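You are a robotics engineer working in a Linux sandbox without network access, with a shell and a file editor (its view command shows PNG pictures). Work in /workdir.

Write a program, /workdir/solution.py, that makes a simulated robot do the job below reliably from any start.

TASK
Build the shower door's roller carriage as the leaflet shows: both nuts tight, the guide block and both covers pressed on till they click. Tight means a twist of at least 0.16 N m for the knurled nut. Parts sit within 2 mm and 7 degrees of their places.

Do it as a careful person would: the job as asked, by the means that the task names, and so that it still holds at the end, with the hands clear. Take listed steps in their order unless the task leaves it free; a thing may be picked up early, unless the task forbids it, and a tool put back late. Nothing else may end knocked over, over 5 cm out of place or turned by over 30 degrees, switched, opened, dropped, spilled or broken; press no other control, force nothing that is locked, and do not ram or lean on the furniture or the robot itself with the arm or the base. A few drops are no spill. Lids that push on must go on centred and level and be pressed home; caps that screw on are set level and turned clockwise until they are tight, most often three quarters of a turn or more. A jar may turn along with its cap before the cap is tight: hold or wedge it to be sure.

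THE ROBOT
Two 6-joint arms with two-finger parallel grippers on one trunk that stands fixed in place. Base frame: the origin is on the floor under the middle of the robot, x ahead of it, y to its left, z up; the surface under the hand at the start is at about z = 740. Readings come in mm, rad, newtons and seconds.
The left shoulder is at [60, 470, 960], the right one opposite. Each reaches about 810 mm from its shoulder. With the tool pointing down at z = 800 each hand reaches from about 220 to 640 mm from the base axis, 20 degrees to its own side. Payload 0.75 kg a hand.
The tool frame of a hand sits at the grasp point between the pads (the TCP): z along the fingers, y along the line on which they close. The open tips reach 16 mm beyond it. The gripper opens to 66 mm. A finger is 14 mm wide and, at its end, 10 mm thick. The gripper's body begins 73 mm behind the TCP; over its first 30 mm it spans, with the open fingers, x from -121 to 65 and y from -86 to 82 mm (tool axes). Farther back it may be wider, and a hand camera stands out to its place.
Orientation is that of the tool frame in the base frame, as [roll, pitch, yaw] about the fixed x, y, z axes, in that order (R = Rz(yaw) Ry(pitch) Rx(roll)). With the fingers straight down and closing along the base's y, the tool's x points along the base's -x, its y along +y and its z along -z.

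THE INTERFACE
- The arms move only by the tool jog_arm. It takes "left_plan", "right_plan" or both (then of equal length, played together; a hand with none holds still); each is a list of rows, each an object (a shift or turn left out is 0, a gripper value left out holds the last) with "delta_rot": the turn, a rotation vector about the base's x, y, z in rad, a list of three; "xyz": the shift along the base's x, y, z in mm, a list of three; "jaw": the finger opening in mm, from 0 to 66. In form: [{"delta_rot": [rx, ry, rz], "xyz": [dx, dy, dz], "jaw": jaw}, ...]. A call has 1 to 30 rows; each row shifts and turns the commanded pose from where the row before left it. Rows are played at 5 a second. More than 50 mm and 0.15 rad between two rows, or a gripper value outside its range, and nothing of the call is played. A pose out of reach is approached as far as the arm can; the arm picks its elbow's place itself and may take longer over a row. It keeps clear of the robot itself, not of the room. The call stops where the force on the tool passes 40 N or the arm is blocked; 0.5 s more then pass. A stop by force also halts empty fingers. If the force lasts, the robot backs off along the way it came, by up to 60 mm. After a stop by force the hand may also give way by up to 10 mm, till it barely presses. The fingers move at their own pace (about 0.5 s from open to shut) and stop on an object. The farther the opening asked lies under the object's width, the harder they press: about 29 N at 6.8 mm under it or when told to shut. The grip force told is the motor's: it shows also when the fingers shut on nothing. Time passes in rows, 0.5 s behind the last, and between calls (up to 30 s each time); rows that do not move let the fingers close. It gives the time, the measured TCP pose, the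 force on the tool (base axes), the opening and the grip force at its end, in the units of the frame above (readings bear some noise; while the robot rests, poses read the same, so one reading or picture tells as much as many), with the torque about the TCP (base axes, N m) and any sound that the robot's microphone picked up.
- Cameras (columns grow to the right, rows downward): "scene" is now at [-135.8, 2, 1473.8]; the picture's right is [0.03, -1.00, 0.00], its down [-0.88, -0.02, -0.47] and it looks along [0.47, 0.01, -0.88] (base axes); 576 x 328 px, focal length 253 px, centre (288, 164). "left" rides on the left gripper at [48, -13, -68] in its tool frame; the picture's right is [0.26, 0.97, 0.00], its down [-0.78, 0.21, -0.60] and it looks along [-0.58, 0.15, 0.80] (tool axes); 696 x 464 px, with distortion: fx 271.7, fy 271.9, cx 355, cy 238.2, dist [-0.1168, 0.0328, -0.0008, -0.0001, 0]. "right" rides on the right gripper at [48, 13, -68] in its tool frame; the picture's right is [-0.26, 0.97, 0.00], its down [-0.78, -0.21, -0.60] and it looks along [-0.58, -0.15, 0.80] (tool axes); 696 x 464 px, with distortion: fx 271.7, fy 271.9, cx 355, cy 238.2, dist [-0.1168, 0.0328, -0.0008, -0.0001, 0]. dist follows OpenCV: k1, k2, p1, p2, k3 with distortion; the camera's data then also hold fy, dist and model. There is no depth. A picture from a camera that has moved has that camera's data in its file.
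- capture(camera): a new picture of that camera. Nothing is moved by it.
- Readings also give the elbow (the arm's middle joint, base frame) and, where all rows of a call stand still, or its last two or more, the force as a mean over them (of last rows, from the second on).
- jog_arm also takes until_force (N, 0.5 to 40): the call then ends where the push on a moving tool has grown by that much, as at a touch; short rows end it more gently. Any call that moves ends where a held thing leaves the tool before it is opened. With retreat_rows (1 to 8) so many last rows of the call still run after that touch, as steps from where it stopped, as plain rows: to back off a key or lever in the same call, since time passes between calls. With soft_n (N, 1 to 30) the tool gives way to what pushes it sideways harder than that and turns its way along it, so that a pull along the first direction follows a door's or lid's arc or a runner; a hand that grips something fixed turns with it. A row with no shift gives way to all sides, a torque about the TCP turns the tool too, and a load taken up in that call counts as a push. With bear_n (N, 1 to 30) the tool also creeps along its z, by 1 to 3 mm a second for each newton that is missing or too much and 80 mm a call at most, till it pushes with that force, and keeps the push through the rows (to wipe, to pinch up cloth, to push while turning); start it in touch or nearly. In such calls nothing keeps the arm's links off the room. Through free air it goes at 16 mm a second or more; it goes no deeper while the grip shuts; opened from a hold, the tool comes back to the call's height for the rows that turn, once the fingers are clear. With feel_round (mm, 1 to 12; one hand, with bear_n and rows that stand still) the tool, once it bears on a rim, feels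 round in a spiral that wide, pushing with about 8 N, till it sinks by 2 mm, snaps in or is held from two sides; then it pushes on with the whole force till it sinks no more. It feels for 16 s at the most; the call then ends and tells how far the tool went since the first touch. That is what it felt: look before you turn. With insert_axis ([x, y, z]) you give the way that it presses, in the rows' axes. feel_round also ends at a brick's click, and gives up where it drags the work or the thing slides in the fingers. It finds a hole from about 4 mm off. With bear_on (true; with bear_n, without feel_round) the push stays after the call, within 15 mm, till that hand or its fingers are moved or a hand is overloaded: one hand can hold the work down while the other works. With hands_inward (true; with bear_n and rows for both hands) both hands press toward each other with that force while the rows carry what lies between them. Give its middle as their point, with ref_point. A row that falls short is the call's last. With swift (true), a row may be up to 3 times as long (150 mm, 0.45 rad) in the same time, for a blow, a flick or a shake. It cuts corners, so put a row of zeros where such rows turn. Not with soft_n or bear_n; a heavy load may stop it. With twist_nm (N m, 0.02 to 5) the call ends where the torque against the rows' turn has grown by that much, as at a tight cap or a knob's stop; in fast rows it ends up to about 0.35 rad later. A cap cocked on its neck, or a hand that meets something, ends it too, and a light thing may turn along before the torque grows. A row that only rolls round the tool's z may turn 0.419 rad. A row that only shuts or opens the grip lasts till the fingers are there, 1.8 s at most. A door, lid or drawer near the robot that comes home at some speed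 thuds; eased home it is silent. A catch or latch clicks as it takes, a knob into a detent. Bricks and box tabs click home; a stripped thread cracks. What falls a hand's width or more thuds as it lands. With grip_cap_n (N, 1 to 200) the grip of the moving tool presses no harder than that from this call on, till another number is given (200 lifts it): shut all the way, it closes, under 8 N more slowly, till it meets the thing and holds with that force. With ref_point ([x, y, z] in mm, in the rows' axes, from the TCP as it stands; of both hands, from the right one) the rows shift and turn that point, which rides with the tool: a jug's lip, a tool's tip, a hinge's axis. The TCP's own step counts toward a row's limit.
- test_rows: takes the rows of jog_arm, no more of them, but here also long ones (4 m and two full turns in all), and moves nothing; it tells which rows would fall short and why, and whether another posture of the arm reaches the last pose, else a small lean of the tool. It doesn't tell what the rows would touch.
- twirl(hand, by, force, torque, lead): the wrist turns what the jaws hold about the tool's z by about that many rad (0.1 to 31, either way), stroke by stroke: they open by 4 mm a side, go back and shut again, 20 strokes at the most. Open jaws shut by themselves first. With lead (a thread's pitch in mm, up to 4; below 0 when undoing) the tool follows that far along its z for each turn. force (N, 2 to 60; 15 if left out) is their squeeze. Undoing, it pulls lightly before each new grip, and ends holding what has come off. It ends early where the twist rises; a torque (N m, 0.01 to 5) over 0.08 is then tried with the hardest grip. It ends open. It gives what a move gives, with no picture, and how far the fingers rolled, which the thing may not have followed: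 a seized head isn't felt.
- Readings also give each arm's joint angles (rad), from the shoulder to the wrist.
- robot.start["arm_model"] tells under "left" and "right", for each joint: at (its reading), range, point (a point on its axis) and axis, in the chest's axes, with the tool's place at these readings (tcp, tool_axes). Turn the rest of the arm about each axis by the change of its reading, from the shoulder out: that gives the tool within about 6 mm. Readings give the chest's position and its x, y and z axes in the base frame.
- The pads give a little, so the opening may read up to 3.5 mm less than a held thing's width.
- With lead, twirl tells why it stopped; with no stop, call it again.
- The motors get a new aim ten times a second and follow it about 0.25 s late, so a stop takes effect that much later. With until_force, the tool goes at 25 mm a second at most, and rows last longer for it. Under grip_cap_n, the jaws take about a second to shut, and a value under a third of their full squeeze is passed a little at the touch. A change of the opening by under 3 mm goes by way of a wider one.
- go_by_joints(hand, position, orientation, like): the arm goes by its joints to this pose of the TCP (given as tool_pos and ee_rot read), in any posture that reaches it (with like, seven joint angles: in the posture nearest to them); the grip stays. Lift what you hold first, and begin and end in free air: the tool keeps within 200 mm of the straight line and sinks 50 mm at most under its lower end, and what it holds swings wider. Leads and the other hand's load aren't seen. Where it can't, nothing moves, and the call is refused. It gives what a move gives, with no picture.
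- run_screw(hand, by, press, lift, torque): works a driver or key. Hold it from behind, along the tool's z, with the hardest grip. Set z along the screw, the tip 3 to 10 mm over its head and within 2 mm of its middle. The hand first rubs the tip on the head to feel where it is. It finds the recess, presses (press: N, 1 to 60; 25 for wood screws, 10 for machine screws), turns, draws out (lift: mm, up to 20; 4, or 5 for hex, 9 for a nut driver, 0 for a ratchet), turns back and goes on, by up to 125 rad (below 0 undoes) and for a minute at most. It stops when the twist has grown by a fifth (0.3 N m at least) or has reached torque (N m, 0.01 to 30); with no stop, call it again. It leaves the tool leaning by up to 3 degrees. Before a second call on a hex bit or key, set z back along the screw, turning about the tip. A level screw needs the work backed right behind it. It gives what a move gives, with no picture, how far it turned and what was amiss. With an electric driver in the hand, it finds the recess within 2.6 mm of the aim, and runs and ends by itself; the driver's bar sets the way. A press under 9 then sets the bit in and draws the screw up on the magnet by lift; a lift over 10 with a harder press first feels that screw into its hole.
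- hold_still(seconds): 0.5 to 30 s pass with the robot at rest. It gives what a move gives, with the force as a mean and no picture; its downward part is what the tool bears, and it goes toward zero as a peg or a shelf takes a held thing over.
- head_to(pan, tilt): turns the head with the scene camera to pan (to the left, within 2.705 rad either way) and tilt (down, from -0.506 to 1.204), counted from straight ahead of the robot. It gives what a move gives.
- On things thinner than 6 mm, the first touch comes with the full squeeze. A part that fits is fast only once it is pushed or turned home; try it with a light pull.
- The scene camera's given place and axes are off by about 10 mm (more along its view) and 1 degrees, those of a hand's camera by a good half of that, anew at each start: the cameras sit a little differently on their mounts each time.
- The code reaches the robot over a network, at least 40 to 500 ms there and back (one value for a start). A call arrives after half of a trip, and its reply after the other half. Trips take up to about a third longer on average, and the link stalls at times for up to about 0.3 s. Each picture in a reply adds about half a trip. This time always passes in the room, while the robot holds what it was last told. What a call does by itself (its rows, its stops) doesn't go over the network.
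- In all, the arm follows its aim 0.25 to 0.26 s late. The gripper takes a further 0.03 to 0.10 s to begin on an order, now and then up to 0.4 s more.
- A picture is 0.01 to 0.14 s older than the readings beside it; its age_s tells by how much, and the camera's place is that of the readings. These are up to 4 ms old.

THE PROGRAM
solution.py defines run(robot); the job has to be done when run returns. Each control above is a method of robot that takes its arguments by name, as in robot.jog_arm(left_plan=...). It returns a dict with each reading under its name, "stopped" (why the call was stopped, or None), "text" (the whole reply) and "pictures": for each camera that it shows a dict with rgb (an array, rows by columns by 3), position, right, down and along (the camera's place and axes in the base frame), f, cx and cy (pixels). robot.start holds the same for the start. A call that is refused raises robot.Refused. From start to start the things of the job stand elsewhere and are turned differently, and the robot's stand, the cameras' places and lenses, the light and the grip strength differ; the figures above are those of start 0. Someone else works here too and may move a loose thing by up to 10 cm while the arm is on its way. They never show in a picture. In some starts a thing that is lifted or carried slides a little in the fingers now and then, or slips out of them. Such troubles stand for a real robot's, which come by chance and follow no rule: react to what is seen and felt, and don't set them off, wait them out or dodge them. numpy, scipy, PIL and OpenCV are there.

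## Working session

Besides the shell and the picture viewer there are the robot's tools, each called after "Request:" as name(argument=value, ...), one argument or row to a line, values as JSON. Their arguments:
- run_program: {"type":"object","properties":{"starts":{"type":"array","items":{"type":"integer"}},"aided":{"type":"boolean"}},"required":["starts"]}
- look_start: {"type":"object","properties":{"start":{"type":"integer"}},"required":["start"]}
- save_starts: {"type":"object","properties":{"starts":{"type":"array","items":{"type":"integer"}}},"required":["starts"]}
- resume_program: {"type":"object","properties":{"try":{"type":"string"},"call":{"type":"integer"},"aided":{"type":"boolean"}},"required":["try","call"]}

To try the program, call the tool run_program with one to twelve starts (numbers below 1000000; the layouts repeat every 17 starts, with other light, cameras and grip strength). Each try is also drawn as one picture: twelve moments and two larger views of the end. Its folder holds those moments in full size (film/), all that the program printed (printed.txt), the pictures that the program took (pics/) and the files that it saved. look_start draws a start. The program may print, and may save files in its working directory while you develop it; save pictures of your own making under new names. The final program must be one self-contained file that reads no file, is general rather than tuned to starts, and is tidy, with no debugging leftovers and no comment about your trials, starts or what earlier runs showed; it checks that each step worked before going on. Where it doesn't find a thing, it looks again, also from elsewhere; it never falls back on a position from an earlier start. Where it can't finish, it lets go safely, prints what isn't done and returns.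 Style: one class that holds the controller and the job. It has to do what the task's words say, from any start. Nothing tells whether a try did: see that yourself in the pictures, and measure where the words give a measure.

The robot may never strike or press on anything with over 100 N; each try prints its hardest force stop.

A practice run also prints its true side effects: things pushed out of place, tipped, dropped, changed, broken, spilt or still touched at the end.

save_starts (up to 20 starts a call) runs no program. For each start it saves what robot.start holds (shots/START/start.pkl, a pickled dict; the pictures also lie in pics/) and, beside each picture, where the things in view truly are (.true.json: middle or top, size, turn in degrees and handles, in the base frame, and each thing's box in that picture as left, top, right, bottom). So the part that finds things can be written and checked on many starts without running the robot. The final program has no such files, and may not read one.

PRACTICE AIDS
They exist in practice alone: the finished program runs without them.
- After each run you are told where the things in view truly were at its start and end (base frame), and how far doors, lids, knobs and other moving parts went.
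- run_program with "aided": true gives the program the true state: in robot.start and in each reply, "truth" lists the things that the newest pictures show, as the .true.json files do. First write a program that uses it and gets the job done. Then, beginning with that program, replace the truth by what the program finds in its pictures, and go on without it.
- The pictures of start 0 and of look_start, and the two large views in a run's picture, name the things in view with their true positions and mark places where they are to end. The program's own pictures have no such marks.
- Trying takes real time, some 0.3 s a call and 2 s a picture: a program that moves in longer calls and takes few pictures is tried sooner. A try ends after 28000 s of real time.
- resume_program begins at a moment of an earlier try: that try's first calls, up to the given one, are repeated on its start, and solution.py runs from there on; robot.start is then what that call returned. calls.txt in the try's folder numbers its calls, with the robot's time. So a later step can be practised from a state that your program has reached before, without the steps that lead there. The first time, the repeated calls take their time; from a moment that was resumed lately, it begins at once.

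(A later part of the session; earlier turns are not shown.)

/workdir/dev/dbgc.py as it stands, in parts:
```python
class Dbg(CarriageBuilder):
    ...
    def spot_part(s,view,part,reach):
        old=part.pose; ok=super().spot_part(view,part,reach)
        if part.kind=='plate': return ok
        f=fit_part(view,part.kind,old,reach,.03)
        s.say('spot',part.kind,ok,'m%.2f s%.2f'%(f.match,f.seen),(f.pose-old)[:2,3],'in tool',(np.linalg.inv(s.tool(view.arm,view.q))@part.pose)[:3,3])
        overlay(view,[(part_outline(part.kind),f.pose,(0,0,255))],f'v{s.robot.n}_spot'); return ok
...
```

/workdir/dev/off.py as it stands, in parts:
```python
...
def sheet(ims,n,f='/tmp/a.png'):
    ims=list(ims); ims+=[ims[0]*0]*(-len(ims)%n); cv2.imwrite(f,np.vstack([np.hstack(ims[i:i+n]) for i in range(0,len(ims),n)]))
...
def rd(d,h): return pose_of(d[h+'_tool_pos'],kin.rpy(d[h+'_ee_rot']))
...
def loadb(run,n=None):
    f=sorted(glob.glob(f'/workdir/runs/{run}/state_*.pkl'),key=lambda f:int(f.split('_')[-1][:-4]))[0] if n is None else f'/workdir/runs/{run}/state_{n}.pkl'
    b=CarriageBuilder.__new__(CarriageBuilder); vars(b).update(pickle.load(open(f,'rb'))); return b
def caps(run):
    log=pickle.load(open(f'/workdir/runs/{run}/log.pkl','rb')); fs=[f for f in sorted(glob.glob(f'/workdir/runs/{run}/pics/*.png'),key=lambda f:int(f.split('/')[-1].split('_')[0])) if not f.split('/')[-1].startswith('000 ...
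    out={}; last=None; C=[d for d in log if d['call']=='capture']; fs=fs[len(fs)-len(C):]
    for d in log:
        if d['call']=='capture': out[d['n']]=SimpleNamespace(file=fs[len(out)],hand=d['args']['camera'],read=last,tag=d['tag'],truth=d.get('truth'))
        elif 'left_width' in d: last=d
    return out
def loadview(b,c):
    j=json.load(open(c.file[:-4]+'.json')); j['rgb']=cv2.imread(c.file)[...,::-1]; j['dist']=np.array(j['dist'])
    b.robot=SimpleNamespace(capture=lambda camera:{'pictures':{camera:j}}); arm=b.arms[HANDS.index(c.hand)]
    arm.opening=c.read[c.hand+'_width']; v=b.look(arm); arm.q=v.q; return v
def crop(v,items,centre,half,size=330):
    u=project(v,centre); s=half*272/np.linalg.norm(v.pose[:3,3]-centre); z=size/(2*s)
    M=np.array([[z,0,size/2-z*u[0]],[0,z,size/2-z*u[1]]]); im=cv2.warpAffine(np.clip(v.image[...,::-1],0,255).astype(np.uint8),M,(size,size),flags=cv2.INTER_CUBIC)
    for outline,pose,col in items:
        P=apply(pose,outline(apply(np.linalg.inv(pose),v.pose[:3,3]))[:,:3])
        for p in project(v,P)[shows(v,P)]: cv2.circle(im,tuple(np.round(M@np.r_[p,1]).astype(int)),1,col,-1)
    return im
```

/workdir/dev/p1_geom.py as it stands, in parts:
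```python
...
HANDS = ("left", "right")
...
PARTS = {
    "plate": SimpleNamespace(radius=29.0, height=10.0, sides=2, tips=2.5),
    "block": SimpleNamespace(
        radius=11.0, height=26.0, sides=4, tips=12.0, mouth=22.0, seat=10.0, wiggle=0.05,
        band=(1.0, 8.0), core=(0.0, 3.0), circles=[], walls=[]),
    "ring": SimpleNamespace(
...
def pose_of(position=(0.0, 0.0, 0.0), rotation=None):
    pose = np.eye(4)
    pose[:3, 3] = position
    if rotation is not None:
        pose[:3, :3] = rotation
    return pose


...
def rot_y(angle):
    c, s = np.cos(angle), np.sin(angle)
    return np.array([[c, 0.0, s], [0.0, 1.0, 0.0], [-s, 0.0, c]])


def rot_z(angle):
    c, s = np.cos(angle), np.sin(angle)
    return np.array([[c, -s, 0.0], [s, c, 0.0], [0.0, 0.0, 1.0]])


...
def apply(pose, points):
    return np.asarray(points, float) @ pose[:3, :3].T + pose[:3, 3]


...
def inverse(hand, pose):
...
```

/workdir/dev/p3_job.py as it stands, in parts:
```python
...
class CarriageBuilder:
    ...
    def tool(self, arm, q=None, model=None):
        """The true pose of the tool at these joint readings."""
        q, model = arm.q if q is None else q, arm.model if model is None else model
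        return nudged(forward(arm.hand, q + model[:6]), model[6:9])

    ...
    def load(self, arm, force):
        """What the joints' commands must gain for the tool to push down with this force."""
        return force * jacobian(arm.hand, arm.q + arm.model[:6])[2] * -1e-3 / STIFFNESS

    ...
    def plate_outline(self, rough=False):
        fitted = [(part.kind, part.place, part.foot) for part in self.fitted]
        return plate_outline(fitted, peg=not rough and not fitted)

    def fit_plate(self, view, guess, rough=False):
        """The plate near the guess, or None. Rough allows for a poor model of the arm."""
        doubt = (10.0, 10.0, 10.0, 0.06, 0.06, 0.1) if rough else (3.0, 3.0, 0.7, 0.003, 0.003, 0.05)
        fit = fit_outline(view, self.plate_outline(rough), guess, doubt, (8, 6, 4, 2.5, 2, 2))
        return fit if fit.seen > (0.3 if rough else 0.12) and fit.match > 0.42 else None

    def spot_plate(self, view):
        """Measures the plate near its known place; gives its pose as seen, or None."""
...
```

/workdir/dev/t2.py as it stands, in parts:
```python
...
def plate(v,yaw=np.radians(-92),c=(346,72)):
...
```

```bash
cd /workdir/dev; export OMP_NUM_THREADS=1
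cat > t15.py <<'E'
from off import *
def L(run): return pickle.load(open(f'/workdir/runs/{run}/log.pkl','rb'))
log=L('021_start1')
for d in log[464:471]:
    T=[(t['name'],t['centre'],t['tilt'],t['foot_top_z']) for t in d.get('truth',[]) if 'plate' in t['name'] or 'cover' in t['name']]
    print(d['n'],d.get('left_tool_pos'),d.get('left_width'),d.get('left_contact_force'),d.get('heard'),T)
log=L('021_start1')
for d in log[324:343]:
    T=[(t['name'][-5:],t['yaw'],t['tilt'],t['foot_top_z'][0]) for t in d.get('truth',[]) if 'plate' in t['name'] or 'nut' in t['name'] and t['centre'][2]>760]
    if 'left_width' in d: print(d['n'],d['left_joint angles'][6],d.get('left_tool_pos'),d.get('left_width'),d['left_contact_force'][2],d['left_moment'][2],T)
log=L('021_start0')
for d in log[442:463]:
    T=[(t['name'][-5:],t['yaw'],t['tilt'],t['foot_top_z'][0]) for t in d.get('truth',[]) if 'plate' in t['name'] or 'nut' in t['name'] and t['centre'][2]>760]
    if 'left_width' in d: print(d['n'],d['right_joint angles'][6],d.get('right_tool_pos'),d.get('right_width'),d['right_contact_force'][2],d['right_moment'][2],T)
E
python3 t15.py; sed -n '/^\[7[4-9]\]/,/^\[128\]/p' ../runs/021_start3/printed.txt | cut -c1-170
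```

```text
465 [315.4, 21.0, 817.2] 33.5 [7.8, -14.6, -5.5] None [('carriage plate', [321.0, 68.0, 768.0], 0, [740.0, 796.0]), ('axle cover', [309.0, 18.0, 802.0], 1, [791.0, 813.0]), ('axle cover', [335.0, 118.0, 789.0], 0, [779.0, 800.0])]
466 [314.5, 21.0, 809.6] 33.7 [1.7, -2.5, 7.0] None [('carriage plate', [321.0, 68.0, 768.0], 0, [740.0, 796.0]), ('axle cover', [308.0, 18.0, 794.0], 0, [784.0, 805.0]), ('axle cover', [335.0, 118.0, 789.0], 0, [779.0, 800.0])]
467 [314.0, 21.5, 804.3] 34.0 [2.5, -3.9, 13.8] snap [('carriage plate', [320.0, 69.0, 768.0], 0, [740.0, 796.0]), ('axle cover', [307.0, 18.0, 789.0], 0, [779.0, 800.0]), ('axle cover', [335.0, 119.0, 789.0], 0, [779.0, 800.0])]
468 [313.7, 21.8, 804.4] 34.0 [-3.4, 5.4, -2.4] pop [('carriage plate', [320.0, 69.0, 768.0], 0, [740.0, 796.0]), ('axle cover', [307.0, 19.0, 789.0], 0, [779.0, 800.0]), ('axle cover', [335.0, 119.0, 789.0], 0, [779.0, 800.0])]
469 [314.5, 21.7, 805.0] 50.6 [-1.6, 4.1, -1.2] None [('carriage plate', [320.0, 69.0, 768.0], 0, [740.0, 796.0]), ('axle cover', [307.0, 18.0, 790.0], 0, [780.0, 801.0]), ('axle cover', [335.0, 119.0, 789.0], 0, [779.0, 800.0])]
470 [314.1, 21.2, 846.1] 50.6 [3.0, -4.5, -6.2] None [('carriage plate', [320.0, 69.0, 768.0], 0, [740.0, 796.0]), ('axle cover', [307.0, 18.0, 790.0], 0, [780.0, 801.0]), ('axle cover', [335.0, 119.0, 789.0], 0, [779.0, 800.0])]
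471 None None None None [('carriage plate', [320.0, 69.0, 768.0], 0, [740.0, 796.0]), ('axle cover', [307.0, 18.0, 790.0], 0, [780.0, 801.0]), ('axle cover', [335.0, 119.0, 789.0], 0, [779.0, 800.0])]
325 2.744 [342.4, 145.0, 797.6] 26.9 -4.2 -0.02 [('plate', -91.0, 0, 740.0), ('d nut', -116.0, 0, 775.0)]
326 2.744 [342.5, 145.1, 797.6] 26.9 9.7 0.02 [('plate', -91.0, 0, 740.0), ('d nut', -116.0, 0, 775.0)]
327 2.304 [344.3, 145.2, 797.2] 26.9 8.2 0.04 [('plate', -91.0, 0, 740.0), ('d nut', -141.0, 0, 775.0)]
328 1.854 [345.4, 144.6, 796.9] 27.3 4.9 0.03 [('plate', -91.0, 0, 740.0), ('d nut', -166.0, 0, 775.0)]
329 1.405 [344.9, 144.2, 796.8] 27.2 4.9 0.12 [('plate', -90.0, 0, 740.0), ('d nut', 168.0, 0, 775.0)]
330 0.951 [344.2, 143.3, 796.5] 27.2 4.4 0.07 [('plate', -90.0, 0, 740.0), ('d nut', 141.0, 0, 775.0)]
331 0.51 [343.2, 142.8, 795.9] 27.1 5.2 0.13 [('plate', -90.0, 0, 740.0), ('d nut', 116.0, 0, 775.0)]
332 0.063 [342.2, 141.8, 795.9] 27.0 6.9 0.09 [('plate', -90.0, 0, 740.0), ('d nut', 92.0, 0, 775.0)]
333 -0.391 [340.9, 141.3, 795.6] 27.0 6.0 0.14 [('plate', -90.0, 0, 740.0), ('d nut', 67.0, 0, 774.0)]
334 -0.494 [340.8, 141.3, 795.6] 27.0 7.0 0.05 [('plate', -90.0, 0, 740.0), ('d nut', 62.0, 0, 774.0)]
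335 -0.588 [340.7, 141.4, 795.7] 27.0 7.6 0.11 [('plate', -90.0, 1, 740.0), ('d nut', 57.0, 1, 774.0)]
336 -0.682 [340.5, 141.7, 795.7] 26.9 9.7 0.21 [('plate', -90.0, 1, 740.0), ('d nut', 53.0, 1, 774.0)]
337 -0.782 [340.3, 141.8, 795.7] 26.9 7.2 0.24 [('plate', -90.0, 1, 740.0), ('d nut', 49.0, 1, 774.0)]
338 -0.878 [340.1, 141.8, 795.7] 26.9 8.5 0.26 [('plate', -90.0, 1, 740.0), ('d nut', 44.0, 1, 774.0)]
339 -0.972 [340.1, 141.8, 795.7] 26.9 8.7 0.32 [('plate', -90.0, 1, 740.0), ('d nut', 40.0, 1, 775.0)]
340 -0.97 [340.0, 141.7, 795.6] 26.9 0.2 0.03 [('plate', -90.0, 1, 740.0), ('d nut', 40.0, 1, 775.0)]
341 -0.969 [339.8, 141.5, 795.9] 42.4 -1.5 -0.02 [('plate', -90.0, 0, 740.0), ('d nut', 40.0, 0, 774.0)]
342 -0.965 [342.4, 135.5, 847.0] 42.6 -7.0 -0.02 [('plate', -90.0, 0, 740.0), ('d nut', 40.0, 0, 774.0)]
443 -2.742 [364.8, -182.7, 796.1] 26.9 5.6 0.04 [('plate', 145.0, 0, 740.0), ('d nut', 121.0, 0, 775.0), ('d nut', 107.0, 0, 775.0)]
444 -2.299 [364.1, -179.9, 794.8] 27.2 8.5 0.04 [('plate', 145.0, 0, 740.0), ('d nut', 93.0, 0, 775.0), ('d nut', 107.0, 0, 775.0)]
445 -1.859 [364.1, -177.4, 794.5] 27.7 5.5 0.05 [('plate', 145.0, 0, 740.0), ('d nut', 66.0, 0, 775.0), ('d nut', 106.0, 0, 775.0)]
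446 -1.403 [365.3, -175.6, 794.5] 27.7 7.3 0.07 [('plate', 144.0, 0, 740.0), ('d nut', 39.0, 0, 775.0), ('d nut', 106.0, 0, 775.0)]
447 -0.948 [365.9, -177.1, 793.8] 27.5 3.1 0.04 [('plate', 142.0, 0, 740.0), ('d nut', 11.0, 0, 775.0), ('d nut', 104.0, 0, 775.0)]
448 -0.508 [367.9, -179.9, 793.4] 26.6 4.0 0.11 [('plate', 141.0, 0, 740.0), ('d nut', -16.0, 0, 775.0), ('d nut', 103.0, 0, 775.0)]
449 -0.052 [369.7, -182.5, 793.0] 26.0 4.7 0.12 [('plate', 141.0, 0, 740.0), ('d nut', -41.0, 0, 775.0), ('d nut', 102.0, 0, 775.0)]
450 0.394 [370.5, -186.2, 792.5] 26.3 3.1 0.07 [('plate', 140.0, 0, 740.0), ('d nut', -66.0, 0, 775.0), ('d nut', 102.0, 0, 775.0)]
451 0.848 [371.7, -188.6, 793.3] 27.3 7.2 0.12 [('plate', 140.0, 2, 740.0), ('d nut', -92.0, 2, 775.0), ('d nut', 102.0, 2, 775.0)]
452 1.283 [371.3, -190.1, 794.5] 27.5 8.6 0.51 [('plate', 140.0, 4, 740.0), ('d nut', -115.0, 4, 775.0), ('d nut', 102.0, 4, 776.0)]
453 1.381 [371.1, -190.4, 794.7] 27.5 11.8 0.46 [('plate', 140.0, 4, 740.0), ('d nut', -121.0, 4, 775.0), ('d nut', 102.0, 4, 776.0)]
454 1.489 [371.1, -191.0, 794.9] 27.1 13.6 0.25 [('plate', 140.0, 4, 740.0), ('d nut', -121.0, 4, 775.0), ('d nut', 102.0, 4, 776.0)]
455 1.583 [371.4, -192.5, 795.1] 26.6 13.8 0.37 [('plate', 140.0, 4, 740.0), ('d nut', -121.0, 4, 775.0), ('d nut', 102.0, 4, 776.0)]
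456 1.676 [371.5, -193.8, 795.2] 26.0 12.7 0.47 [('plate', 140.0, 4, 740.0), ('d nut', -121.0, 4, 775.0), ('d nut', 102.0, 4, 776.0)]
457 1.799 [371.2, -195.3, 795.4] 24.4 13.3 0.29 [('plate', 140.0, 4, 740.0), ('d nut', -121.0, 4, 775.0), ('d nut', 102.0, 4, 776.0)]
458 1.892 [371.0, -195.8, 795.6] 23.3 13.3 0.38 [('plate', 140.0, 4, 740.0), ('d nut', -120.0, 4, 775.0), ('d nut', 102.0, 4, 776.0)]
459 1.895 [373.1, -198.1, 796.1] 19.7 1.4 -0.01 [('plate', 142.0, 0, 740.0), ('d nut', -119.0, 0, 774.0), ('d nut', 104.0, 0, 775.0)]
460 1.897 [373.1, -198.8, 794.8] 17.1 4.1 -0.02 [('plate', 142.0, 0, 740.0), ('d nut', -119.0, 0, 774.0), ('d nut', 104.0, 0, 775.0)]
461 1.897 [368.5, -199.1, 795.9] 41.2 11.6 0.11 [('plate', 142.0, 0, 740.0), ('d nut', -119.0, 0, 774.0), ('d nut', 104.0, 0, 775.0)]
462 1.895 [379.3, -186.2, 846.4] 43.3 -6.9 -0.06 [('plate', 142.0, 0, 740.0), ('d nut', -119.0, 0, 774.0), ('d nut', 104.0, 0, 775.0)]
[74] shut True [ 3.67 -0.   28.42] w 20.9 g 23.4
[77] held block m0.94 [ 3.88  1.48 28.63] [ 0.21  1.48  0.2   0.38 -0.73  0.05] w 20.9
[77] plate ['m0.80 s0.95', 'm0.80 s0.95'] [-0.29  0.63 -0.67 -0.15 -0.15 -0.13]
[79] held block m0.97 [ 3.88  1.53 28.73] [-0.01  0.06  0.11 -0.07 -0.03  0.19] w 20.9
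[81]   peck off [ 1.26  1.21 -0.37] Fz 12.6 true [1.12 4.88] foot 22 tilt 1 plate [289.0, 36.0] 87.0
[82]   wiggle off [ 1.24  1.15 -0.38]
[85]   peck off [-0.04  0.48 -0.55] Fz 13.3 true [0.12 3.88] foot 21 tilt 1 plate [289.0, 36.0] 87.0
[86]   wiggle off [ 0.12  0.84 -0.53]
[90]   peck off [-0.06 -0.   -0.52] Fz 13.2 true [0.12 3.88] foot 21 tilt 1 plate [289.0, 36.0] 87.0
[91]   wiggle off [-0.03  0.31 -0.51]
[93]   peck off [-1.18  1.01 -0.57] Fz 12.7 true [-0.88  4.88] foot 21 tilt 1 plate [289.0, 36.0] 87.0
[94]   wiggle off [-0.97  1.26 -0.67]
[96]   peck off [ 2.07  0.76 -0.43] Fz 12.0 true [2.12 3.88] foot 21 tilt 1 plate [289.0, 36.0] 87.0
[97]   wiggle off [ 2.07  1.21 -0.53]
[101]   peck off [ 1.44 -0.44 -0.44] Fz 11.7 true [1.12 2.88] foot 21 tilt 1 plate [289.0, 36.0] 87.0
[102]   wiggle off [ 1.51 -0.32 -0.42]
[105]   peck off [-0.69 -0.21 -0.59] Fz 13.4 true [-0.88  3.88] foot 21 tilt 2 plate [289.0, 36.0] 87.0
[106]   wiggle off [-0.42  0.18 -0.57]
[109]   peck off [-1.56  1.01 -0.67] Fz 12.2 true [-0.88  4.88] foot 21 tilt 1 plate [289.0, 36.0] 87.0
[110]   wiggle off [-1.61  1.12 -0.65]
[114]   peck off [ 0.68 -0.69 -0.53] Fz 13.8 true [0.12 2.88] foot 21 tilt 2 plate [289.0, 36.0] 87.0
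[115]   wiggle off [ 0.57 -0.34 -0.54]
[118]   peck off [-1.53  0.   -0.82] Fz 15.6 true [-0.88  3.88] foot 21 tilt 1 plate [289.0, 36.0] 87.0
[119]   wiggle off [-1.41  0.1  -0.72]
[123]   peck off [ -1.53  -3.95 -10.04] Fz 3.0 true [-0.89  0.59] foot 12 tilt 2 plate [289.0, 36.0] 88.0
[123] enter block True 44
[124] heard: snap
[124]   press 4.0 at [-0.94 -3.19  9.59] Fz 19.5 w 20.9 true [-0.88  0.88] foot 10 tilt 1 plate [289.0, 36.0] 87.0
[128] plate ['m0.79 s0.79', 'm0.79 s0.79'] [-0.18  0.14 -1.24 -0.1   0.11  0.05]
```

```bash
cd /workdir/runs/021_start3; python3 -c "
import cv2,numpy as np
a=[cv2.imread(f) for f in ('v77_held.jpg','v77_plate.jpg','v79_held.jpg','v73_spot.jpg')]
a=[cv2.resize(x,None,fx=.6,fy=.6,interpolation=cv2.INTER_AREA) for x in a]
cv2.imwrite('/tmp/a.png',np.vstack([np.hstack(a[:2]),np.hstack(a[2:])]))"; grep -E "held" printed.txt | cut -c1-120; grep -E "^\[(5[4-9]|6[0-9]|7[0-3])\]" printed.txt | cut -c1-150
```

```text
[63] held block m0.76 [ 6.17  1.39 28.92] [ 0.27  1.39  0.2   0.33 -0.63 -1.3 ] w 20.9
[77] held block m0.94 [ 3.88  1.48 28.63] [ 0.21  1.48  0.2   0.38 -0.73  0.05] w 20.9
[79] held block m0.97 [ 3.88  1.53 28.73] [-0.01  0.06  0.11 -0.07 -0.03  0.19] w 20.9
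[137] held ring m0.70 [ 2.88  1.04 18.59] [ 0.34  1.04 -0.07  0.16 -0.12  0.01] w 18.5
[139] held ring m0.70 [ 2.87  1.02 18.49] [-0.01 -0.01 -0.1   0.11 -0.11  0.  ] w 18.5
[163] held ring m0.70 [ 3.73  1.02 20.22] [-0.8   1.02 -0.04  0.16 -0.09 -0.3 ] w 18.7
[179] held ring m0.51 [ 1.98  0.98 16.59] [-1.88  0.98 -0.08 -0.04 -0.21  0.  ] w 18.8
[181] held ring m0.64 [ 1.95  0.95 16.49] [-0.03 -0.02 -0.11 -0.04 -0.16  0.  ] w 18.8
[200] held bearing m0.78 [ 3.05  0.98 20.73] [-0.78  0.98 -0.06 -0.1   0.04  0.  ] w 28.3
[202] held bearing m0.78 [ 3.08  1.01 20.71] [ 0.03  0.03 -0.02  0.    0.19 -0.01] w 28.3
[223] held bearing m0.72 [ 4.26  1.04 20.89] [ 1.13  1.04 -0.08  0.2  -0.19  0.01] w 28.5
[225] held bearing m0.76 [ 4.3   1.04 20.85] [ 0.04 -0.   -0.04  0.12 -0.01  0.01] w 28.5
[243] held wheel m0.54 [ 3.49  0.79 18.35] [-0.51  0.79  0.28 -0.19  1.64 -0.23] w 55.1
[245] held wheel m0.59 [ 4.17  1.23 18.23] [ 0.68  0.44 -0.12  0.12 -1.   -0.01] w 55.1
[266] held wheel m0.48 [ 3.09  0.79 19.06] [-0.57  0.79  0.12  0.    0.87 -0.  ] w 55.2
[56] spot block True m0.80 s1.00 [-0.29 -0.1 ] in tool [-3.43 -1.1  55.07]
[59] spot block True m0.67 s1.00 [0.23 0.04] in tool [ 5.8   1.18 28.5 ]
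[60] shut True [ 5.9   0.   28.72] w 20.9 g 23.2
[63] held block m0.76 [ 6.17  1.39 28.92] [ 0.27  1.39  0.2   0.33 -0.63 -1.3 ] w 20.9
[68] checkpoint ==== block t=182.4
[68] plan block right [ 475.9  -106.16] yaw 0.00 lean 0.00 gap 37.8 -> (0.0, -16.9) yaw 1.99 gap 16.9
[70] spot block True m0.84 s1.00 [ 1.19 -0.26] in tool [ 0.46 -0.69 62.36]
[73] spot block True m0.64 s1.00 [-0.28 -0.11] in tool [ 4.38  0.47 29.74]
```

View /tmp/a.png

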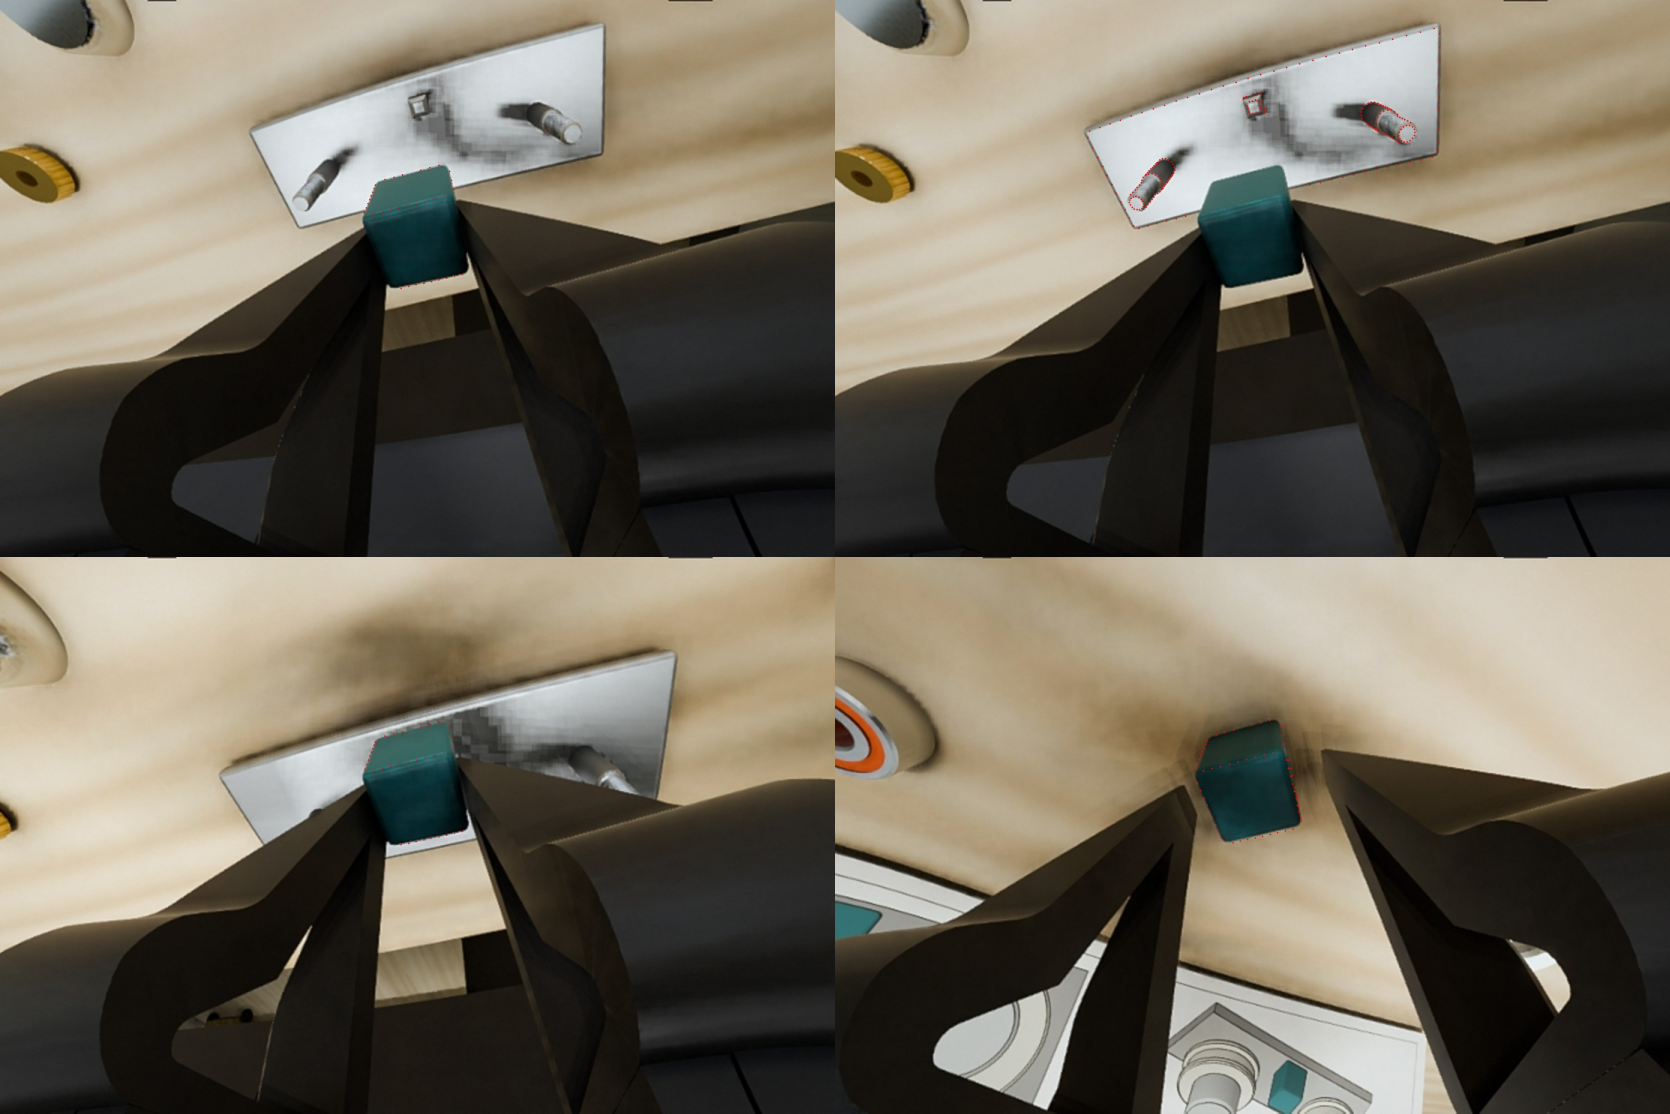

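```bash
cd /workdir/dev; export OMP_NUM_THREADS=1; cat > errs.py <<'E'
from off import *
import re
def vec(s): return np.array(s.split(),float)
for run in sys.argv[1:]:
    run=run.rstrip('/').split('/')[-1]
    log={d['n']:d for d in pickle.load(open(f'/workdir/runs/{run}/log.pkl','rb'))}
    E=[]; out=[]
    for l in open(f'/workdir/runs/{run}/printed.txt'):
        m=re.match(r'\[(\d+)\] plan (\w+) (\w+).*-> .* yaw (\S+)',l)
        if m: kind,hand,yaw=m[2],m[3],m[4]; E=[]
        m=re.match(r'\[(\d+)\] held \w+ m\S+ \[(.*?)\]',l)
        if m: held=vec(m[2])
        m=re.match(r'\[(\d+)\] plate .* \[(.*?)\]$',l)
        if m and not E and 'm0' not in m[2] and 'None' not in m[2]: pl=vec(m[2])
        m=re.match(r'\[(\d+)\]   (peck off|press \S+ at) \[(.*?)\].*true \[(.*?)\]',l)
        if m and len(E)<4: E.append(vec(m[4])-vec(m[3])[:2]); R=rd(log[int(m[1])],hand)[:2,:2]
        if 'peck off' in l: out.append(1)
        if 'INSPECT' in l and E:
            e=np.mean(E,0); print(run,kind.ljust(7),hand.ljust(5),yaw.rjust(5),'pecks',len(out),'err tool',R.T@e,'held',held[:2],'plate',pl[2:5]); out=[]
E
python3 errs.py ../runs/021_*
```

```text
021_start0 block   right  0.32 pecks 1 err tool [ 0.18 -0.43] held [ 2.62 -0.21] plate [-0.46  0.16 -0.17]
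021_start0 ring    right  0.00 pecks 1 err tool [ 0.81 -1.  ] held [ 2.7 -0.4] plate [-0.73  0.13  0.03]
021_start0 ring    right  0.26 pecks 1 err tool [ 0.35 -0.06] held [ 3.67 -0.36] plate [-0.02 -0.15 -0.05]
021_start0 bearing right -0.26 pecks 1 err tool [ 1.19 -0.29] held [ 2.52 -0.51] plate [0.78 0.34 0.13]
021_start0 bearing right  1.05 pecks 1 err tool [0.99 0.56] held [ 2.21 -0.35] plate [ 0.49  0.09 -0.23]
021_start0 wheel   right -0.52 pecks 1 err tool [-0.95  0.15] held [ 4.32 -0.24] plate [-0.95  0.9  -0.51]
021_start0 wheel   right  1.05 pecks 1 err tool [-0.04  0.9 ] held [ 2.59 -0.29] plate [-0.33 -0.06 -0.34]
021_start0 nut     right -0.26 pecks 1 err tool [0.02 0.11] held [ 4.13 -0.61] plate [-0.49  0.   -0.2 ]
021_start0 nut     right  1.05 pecks 1 err tool [-0.81  0.97] held [ 2.35 -0.5 ] plate [ 0.54 -0.17 -0.04]
021_start0 cover   right -0.52 pecks 1 err tool [ 1.25 -0.5 ] held [ 1.8  -0.54] plate [-0.17 -0.31 -0.43]
021_start0 cover   right  0.00 pecks 2 err tool [ 0.85 -0.32] held [ 2.68 -0.29] plate [-0.09  0.29 -0.53]
021_start1 block   left   0.94 pecks 1 err tool [-0.35 -0.02] held [ 4.71 -1.01] plate [-0.17  0.01  0.54]
021_start1 ring    left   0.52 pecks 1 err tool [-0.46 -0.39] held [ 3.45 -0.73] plate [ 0.35 -0.28  0.49]
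021_start1 ring    right -0.52 pecks 1 err tool [-0.39 -0.28] held [ 3.05 -0.28] plate [-0.17  0.24  0.44]
021_start1 bearing left  -0.26 pecks 1 err tool [-1.04  0.19] held [ 3.35 -0.63] plate [1.47 0.04 0.32]
021_start1 bearing right  1.57 pecks 1 err tool [ 0.41 -0.44] held [ 2.18 -0.46] plate [0.32 0.64 0.51]
021_start1 wheel   left  -1.57 pecks 1 err tool [-1.35  1.6 ] held [ 3.34 -0.76] plate [0.16 0.29 0.51]
021_start1 wheel   right  1.31 pecks 1 err tool [-0.23  0.1 ] held [ 2.9  -0.38] plate [-0.09  0.55  0.65]
021_start1 nut     left   1.31 pecks 1 err tool [0.09 0.27] held [ 2.47 -0.59] plate [1.19 0.14 0.34]
021_start1 nut     right -1.57 pecks 1 err tool [1.64 0.14] held [ 2.31 -0.58] plate [ 1.7   0.03 -0.01]
021_start1 cover   left   1.05 pecks 1 err tool [-0.43 -0.  ] held [ 3.89 -0.32] plate [ 0.12  1.   -0.03]
021_start1 cover   left   0.26 pecks 1 err tool [-1.69  0.16] held [ 3.54 -0.28] plate [1.38 0.21 0.16]
021_start10 block   right -1.28 pecks 1 err tool [-0.38  0.26] held [3.35 0.66] plate [0.56 0.4  0.46]
021_start10 ring    right -0.52 pecks 1 err tool [-0.3 -1.3] held [1.95 0.59] plate [0.24 0.17 0.43]
021_start10 ring    left   0.52 pecks 1 err tool [-0.74  0.47] held [2.92 0.78] plate [ 0.37 -0.22  0.33]
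021_start10 bearing left   0.52 pecks 1 err tool [-0.03 -0.28] held [2.17 0.88] plate [0.52 0.1  0.51]
021_start10 bearing right  2.36 pecks 1 err tool [ 2.54 -0.54] held [4.18 0.54] plate [0.95 0.4  0.32]
021_start10 wheel   left  -1.57 pecks 1 err tool [2.21 0.04] held [1.92 0.7 ] plate [0.07 0.07 0.9 ]
021_start10 wheel   left   0.52 pecks 1 err tool [-1.03 -0.29] held [2.1 0.5] plate [0.39 0.39 0.38]
021_start10 nut     left   0.52 pecks 1 err tool [ 0.2  -0.23] held [1.31 0.87] plate [0.54 0.36 0.41]
021_start3 block   right  1.99 pecks 11 err tool [ 0.04 -3.71] held [3.88 1.53] plate [-0.67 -0.15 -0.15]
021_start3 ring    right -0.79 pecks 1 err tool [-1.1   0.26] held [2.87 1.02] plate [-0.74  0.43 -0.31]
021_start3 ring    left   0.52 pecks 1 err tool [ 0.6  -1.31] held [1.95 0.95] plate [ 0.03 -0.32 -0.  ]
021_start3 bearing left   0.26 pecks 1 err tool [ 1.42 -1.1 ] held [3.08 1.01] plate [ 0.83  0.1  -0.06]
021_start3 bearing right -0.52 pecks 1 err tool [0.43 0.49] held [4.3  1.04] plate [ 0.67  0.02 -0.26]
021_start3 wheel   right -0.26 pecks 1 err tool [-1.7  -0.09] held [4.17 1.23] plate [ 1.08 -0.26 -0.04]
021_start5 block   left   0.85 pecks 1 err tool [-0.1  -0.16] held [ 3.1  -0.15] plate [-0.77  0.15  0.4 ]
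021_start5 ring    left   0.26 pecks 1 err tool [-0.94 -0.38] held [ 3.07 -0.08] plate [-0.65 -0.46  0.37]
021_start5 ring    left   1.05 pecks 1 err tool [-1.01 -0.19] held [ 2.91 -0.07] plate [-0.25 -0.13  0.43]
021_start5 bearing left   1.31 pecks 1 err tool [-0.71 -0.94] held [4.75 0.07] plate [-1.09 -0.21  0.87]
021_start5 bearing left  -1.05 pecks 1 err tool [-1.08  2.63] held [2.05 0.  ] plate [ 0.51 -0.57  0.74]
```

```bash
cd /workdir/dev; export OMP_NUM_THREADS=1; cat > t16.py <<'E'
from off import *
import re,os
def vec(s): return np.array(s.split(),float)
for run in ['021_start0','021_start1','021_start10','021_start3','021_start5']:
    C=caps(run); states=sorted(int(f.split('_')[-1][:-4]) for f in glob.glob(f'/workdir/runs/{run}/state_*.pkl'))
    log={d['n']:d for d in pickle.load(open(f'/workdir/runs/{run}/log.pkl','rb'))}
    E=[];H=[]
    for l in open(f'/workdir/runs/{run}/printed.txt'):
        m=re.match(r'\[(\d+)\] plan (\w+) (\w+).*-> (.*) yaw (\S+)',l)
        if m: kind,hand,yaw,pl=m[2],m[3],m[5],m[4]; E=[]; H=[]
        m=re.match(r'\[(\d+)\] held \w+ m\S+ \[(.*?)\]',l)
        if m: H.append((int(m[1]),vec(m[2])))
        m=re.match(r'\[(\d+)\]   (peck off|press \S+ at) \[(.*?)\].*true \[(.*?)\]',l)
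        if m and len(E)<4: E.append(vec(m[4])-vec(m[3])[:2]); R=rd(log[int(m[1])],hand)[:2,:2]
        if 'INSPECT' in l and E and len(H)==2:
            e=np.mean(E,0); place=eval(pl); b=loadb(run,max(s for s in states if s<H[0][0])); arm=b.arms[HANDS.index(hand)]; T=[]; info=[]
            for n,h in H:
                arm.held=SimpleNamespace(kind=kind,pose=pose_of(h,rot_y(np.pi)))
                v=loadview(b,C[n]); p=b.spot_plate(v)
                f=None if p is None else b.fit_plate(v,b.plate.pose)
                T.append(None if p is None else apply(p,(*place,PARTS[kind].mouth))); info.append('' if f is None else 'm%.2f s%.2f'%(f.match,f.seen))
            if T[0] is None or T[1] is None: print(run,kind,'none',info); continue
            d=T[1]-T[0]
            print(run,kind.ljust(7),hand.ljust(5),yaw.rjust(5),'err1',R.T@e,'err2',R.T@(e+d[:2]),'dz %.1f'%d[2],info)
E
python3 t16.py
```

```text
021_start0 block   right  0.32 err1 [ 0.18 -0.43] err2 [ 0.49 -0.02] dz 0.2 ['m0.83 s0.94', 'm0.81 s0.84']
021_start0 ring    right  0.00 err1 [ 0.81 -1.  ] err2 [-0.52 -0.7 ] dz -0.6 ['m0.69 s1.00', 'm0.75 s0.57']
021_start0 ring    right  0.26 err1 [ 0.35 -0.06] err2 [ 0.59 -0.14] dz -0.1 ['m0.79 s0.76', 'm0.76 s0.84']
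021_start0 bearing right -0.26 err1 [ 1.19 -0.29] err2 [ 1.21 -0.32] dz -2.7 ['m0.70 s0.90', 'm0.65 s0.32']
021_start0 bearing right  1.05 err1 [0.99 0.56] err2 [1.45 0.48] dz 0.7 ['m0.76 s0.91', 'm0.69 s0.26']
021_start0 wheel   right -0.52 err1 [-0.95  0.15] err2 [-0.86 -0.6 ] dz 0.2 ['m0.64 s0.51', 'm0.86 s0.17']
021_start0 wheel none ['m0.67 s0.88', '']
021_start0 nut     right -0.26 err1 [0.02 0.11] err2 [0.56 0.58] dz -1.0 ['m0.56 s0.81', 'm0.49 s0.27']
021_start0 nut     right  1.05 err1 [-0.81  0.97] err2 [-1.31  1.03] dz 0.3 ['m0.60 s0.96', 'm0.60 s0.35']
021_start0 cover   right -0.52 err1 [ 1.25 -0.5 ] err2 [ 1.7  -0.77] dz 0.8 ['m0.71 s0.98', 'm0.72 s0.26']
021_start0 cover   right  0.00 err1 [ 0.85 -0.32] err2 [1.37 0.12] dz 0.2 ['m0.67 s0.81', 'm0.62 s0.62']
021_start1 block   left   0.94 err1 [-0.35 -0.02] err2 [-0.33  0.02] dz -0.3 ['m0.83 s0.96', 'm0.85 s0.38']
021_start1 ring    left   0.52 err1 [-0.46 -0.39] err2 [-0.31 -0.43] dz 0.5 ['m0.79 s1.00', 'm0.80 s0.55']
021_start1 ring    right -0.52 err1 [-0.39 -0.28] err2 [-0.68 -0.46] dz 0.0 ['m0.81 s0.97', 'm0.73 s0.42']
021_start1 bearing left  -0.26 err1 [-1.04  0.19] err2 [-0.74  0.06] dz -0.8 ['m0.73 s0.53', 'm0.84 s0.22']
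021_start1 bearing right  1.57 err1 [ 0.41 -0.44] err2 [-0.25 -1.15] dz -0.2 ['m0.68 s0.75', 'm0.88 s0.21']
021_start1 wheel   left  -1.57 err1 [-1.35  1.6 ] err2 [-1.85  2.18] dz -1.0 ['m0.74 s0.46', 'm0.95 s0.18']
021_start1 wheel   right  1.31 err1 [-0.23  0.1 ] err2 [-0.79  0.28] dz -0.0 ['m0.81 s0.43', 'm0.70 s0.21']
021_start1 nut     left   1.31 err1 [0.09 0.27] err2 [0.04 0.49] dz -1.2 ['m0.55 s0.45', 'm0.58 s0.34']
021_start1 nut     right -1.57 err1 [1.64 0.14] err2 [2.19 0.36] dz -2.4 ['m0.63 s0.55', 'm0.60 s0.51']
021_start1 cover   left   1.05 err1 [-0.43 -0.  ] err2 [1.17 0.22] dz -1.1 ['m0.68 s0.38', 'm0.60 s0.36']
021_start1 cover   left   0.26 err1 [-1.69  0.16] err2 [-1.42  0.13] dz -0.5 ['m0.64 s0.69', 'm0.65 s0.56']
021_start10 block   right -1.28 err1 [-0.38  0.26] err2 [-0.03 -0.32] dz 0.1 ['m0.88 s0.96', 'm0.92 s0.38']
021_start10 ring    right -0.52 err1 [-0.3 -1.3] err2 [-0.57 -1.29] dz -0.4 ['m0.82 s0.85', 'm0.83 s0.51']
021_start10 ring    left   0.52 err1 [-0.74  0.47] err2 [-1.49  0.28] dz -0.7 ['m0.79 s0.88', 'm0.75 s0.43']
021_start10 bearing left   0.52 err1 [-0.03 -0.28] err2 [ 0.   -0.17] dz -0.4 ['m0.73 s0.66', 'm0.72 s0.70']
021_start10 bearing right  2.36 err1 [ 2.54 -0.54] err2 [ 2.42 -0.76] dz -0.6 ['m0.76 s1.00', 'm0.64 s0.30']
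021_start10 wheel none ['m0.70 s0.68', '']
021_start10 wheel   left   0.52 err1 [-1.03 -0.29] err2 [-0.7  -0.22] dz 0.2 ['m0.80 s0.44', 'm0.52 s0.52']
021_start10 nut     left   0.52 err1 [ 0.2  -0.23] err2 [ 0.04 -0.56] dz -1.2 ['m0.58 s0.74', 'm0.52 s0.71']
021_start3 block   right  1.99 err1 [ 0.04 -3.71] err2 [ 0.9  -4.83] dz 0.2 ['m0.80 s0.95', 'm0.64 s0.25']
021_start3 ring    right -0.79 err1 [-1.1   0.26] err2 [-1.72  0.58] dz 0.1 ['m0.66 s0.95', 'm0.64 s0.33']
021_start3 ring    left   0.52 err1 [ 0.6  -1.31] err2 [-0.87 -1.36] dz 0.1 ['m0.75 s1.00', 'm0.62 s0.41']
021_start3 bearing left   0.26 err1 [ 1.42 -1.1 ] err2 [-0.5  -0.53] dz -3.8 ['m0.79 s0.79', 'm0.56 s0.20']
021_start3 bearing right -0.52 err1 [0.43 0.49] err2 [-0.71 -0.57] dz -5.5 ['m0.72 s0.75', 'm0.61 s0.18']
021_start3 wheel none ['m0.75 s0.42', '']
021_start5 block   left   0.85 err1 [-0.1  -0.16] err2 [0.28 0.08] dz -0.4 ['m0.74 s0.95', 'm0.76 s0.26']
021_start5 ring    left   0.26 err1 [-0.94 -0.38] err2 [-1.01 -0.92] dz 0.1 ['m0.82 s0.86', 'm0.63 s0.44']
021_start5 ring    left   1.05 err1 [-1.01 -0.19] err2 [-0.6   0.52] dz -0.8 ['m0.78 s0.99', 'm0.71 s0.65']
021_start5 bearing left   1.31 err1 [-0.71 -0.94] err2 [ 0.03 -0.37] dz 0.6 ['m0.56 s0.38', 'm0.81 s0.22']
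021_start5 bearing left  -1.05 err1 [-1.08  2.63] err2 [-1.21  2.49] dz -1.0 ['m0.68 s0.34', 'm0.77 s0.22']
```

```bash
cd /workdir/dev; export OMP_NUM_THREADS=1; cat > t17.py <<'E'
from off import *
run='021_start3'; C=caps(run); b=loadb(run,68); arm=b.arms[1]
log={d['n']:d for d in pickle.load(open(f'/workdir/runs/{run}/log.pkl','rb'))}
ims=[]
arm.held=SimpleNamespace(kind='block',pose=pose_of((3.88,1.5,28.7),rot_y(np.pi)))
for n in (77,79):
    v=loadview(b,C[n]); p=b.spot_plate(v); T=b.tool(arm)@arm.held.pose
    tr={t['name']:t for t in C[n].truth}; P=tr['carriage plate']; Pt=pose_of((*P['centre'][:2],740),rot_z(np.radians(P['yaw'])))
    print(n,'est block centre in plate',apply(np.linalg.inv(p)@T,(0,0,13)),'true',apply(np.linalg.inv(Pt),tr['guide block']['centre']),tr['guide block'],'tilt',T[:2,2]*57.3)
    ims.append(crop(v,[(b.plate_outline(),p,(0,0,255))],apply(p,(0,0,20)),110,800))
for n in (78,80,81,82,83,84,85,121,122,123,124,125,126,127):
    d=log[n]; arm.q=inverse('right',rd(d,'right')); T=b.tool(arm)@arm.held.pose
    tr={t['name']:t for t in d['truth']}
    print(n,'est',apply(np.linalg.inv(p)@T,(0,0,13)),'true',apply(np.linalg.inv(Pt),tr['guide block']['centre']),'q',arm.q*57.3,d['right_width'],d['right_contact_force'])
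sheet(ims,2)
print(arm.model)
E
python3 t17.py
```

```text
77 est block centre in plate [ 2.88  2.92 94.63] true [ 3.79  4.2  95.  ] {'name': 'guide block', 'centre': [285.0, 40.0, 835.0], 'size': [22.0, 22.0, 26.0], 'yaw': 87.0, 'tilt': 0, 'foot_top_z': [822.0, 848.0]} tilt [ 0.51 -0.76]
79 est block centre in plate [  2.3  -18.53  41.27] true [  3.99 -18.82  42.  ] {'name': 'guide block', 'centre': [308.0, 39.0, 782.0], 'size': [22.0, 22.0, 26.0], 'yaw': 87.0, 'tilt': 1, 'foot_top_z': [768.0, 795.0]} tilt [-0.06 -0.06]
78 est [ -0.4  -17.66  41.13] true [  4.99 -18.76  42.  ] q [  63.87   53.62   54.33    1.     72.6  -114.62] 20.9 [1.1, 3.4, 3.6]
80 est [ -1.34 -15.51  37.5 ] true [  3.89 -16.82  38.  ] q [  63.84   53.93   54.44    1.51   72.65 -114.63] 20.9 [-6.1, -10.7, 1.3]
81 est [ -0.04 -17.2   34.21] true [  4.94 -17.77  35.  ] q [  63.9    54.26   54.45    1.06   71.86 -114.56] 20.9 [-6.3, -11.0, 12.6]
82 est [ -0.07 -17.19  34.2 ] true [  4.94 -17.77  35.  ] q [  63.9    54.38   54.22    1.06   72.1  -114.73] 20.9 [-4.1, -9.0, 12.7]
83 est [ -2.24 -15.28  36.21] true [  2.83 -15.87  37.  ] q [  63.92   54.18   54.19    1.25   73.04 -114.76] 20.9 [3.1, 4.7, -5.9]
84 est [ -1.07 -15.65  38.53] true [  3.89 -16.82  39.  ] q [  63.91   54.03   54.03    1.32   73.07 -114.79] 20.9 [4.8, 9.4, -4.7]
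85 est [ -0.72 -16.02  34.03] true [  3.89 -16.82  35.  ] q [  63.89   54.53   53.94    1.32   72.66 -114.82] 20.9 [0.5, 0.9, 13.3]
121 est [ -3.1  -14.32  37.23] true [  1.84 -15.93  38.  ] q [  64.15   54.76   52.87    0.79   74.8  -117.21] 20.9 [5.3, 10.6, -3.9]
122 est [ -2.82 -14.94  38.25] true [  1.84 -15.93  39.  ] q [  64.1    54.55   53.08    0.79   74.55 -117.25] 20.9 [7.1, 15.1, -4.0]
123 est [ -4.73 -14.69  24.49] true [  0.84 -15.98  25.  ] q [  64.03   55.76   53.44    0.79   73.49 -117.23] 20.9 [2.9, 5.0, 3.0]
124 est [ -4.1  -15.18  22.13] true [  0.84 -15.98  23.  ] q [  64.     55.35   54.74    0.82   71.75 -116.07] 20.9 [2.6, 3.8, 19.5]
125 est [ -4.12 -14.96  22.31] true [  0.84 -15.98  23.  ] q [  63.98   55.35   54.69    0.92   71.84 -116.24] 20.9 [-4.8, -9.5, -2.6]
126 est [ -4.28 -15.81  22.94] true [  0.84 -15.98  23.  ] q [  63.96   55.27   54.72    0.76   71.82 -116.32] 38.0 [-1.3, -5.2, 0.3]
127 est [ -2.67 -15.47  91.35] true [  0.84 -15.98  23.  ] q [  64.1    50.52   50.45    0.78   80.73 -116.18] 38.0 [-0.3, -0.8, -6.2]
[ 0.01  0.   -0.01 -0.04 -0.01  0.03  0.18  2.18 -0.25 -0.68  1.03 -0.2  -0.   -0.    0.  ]
```

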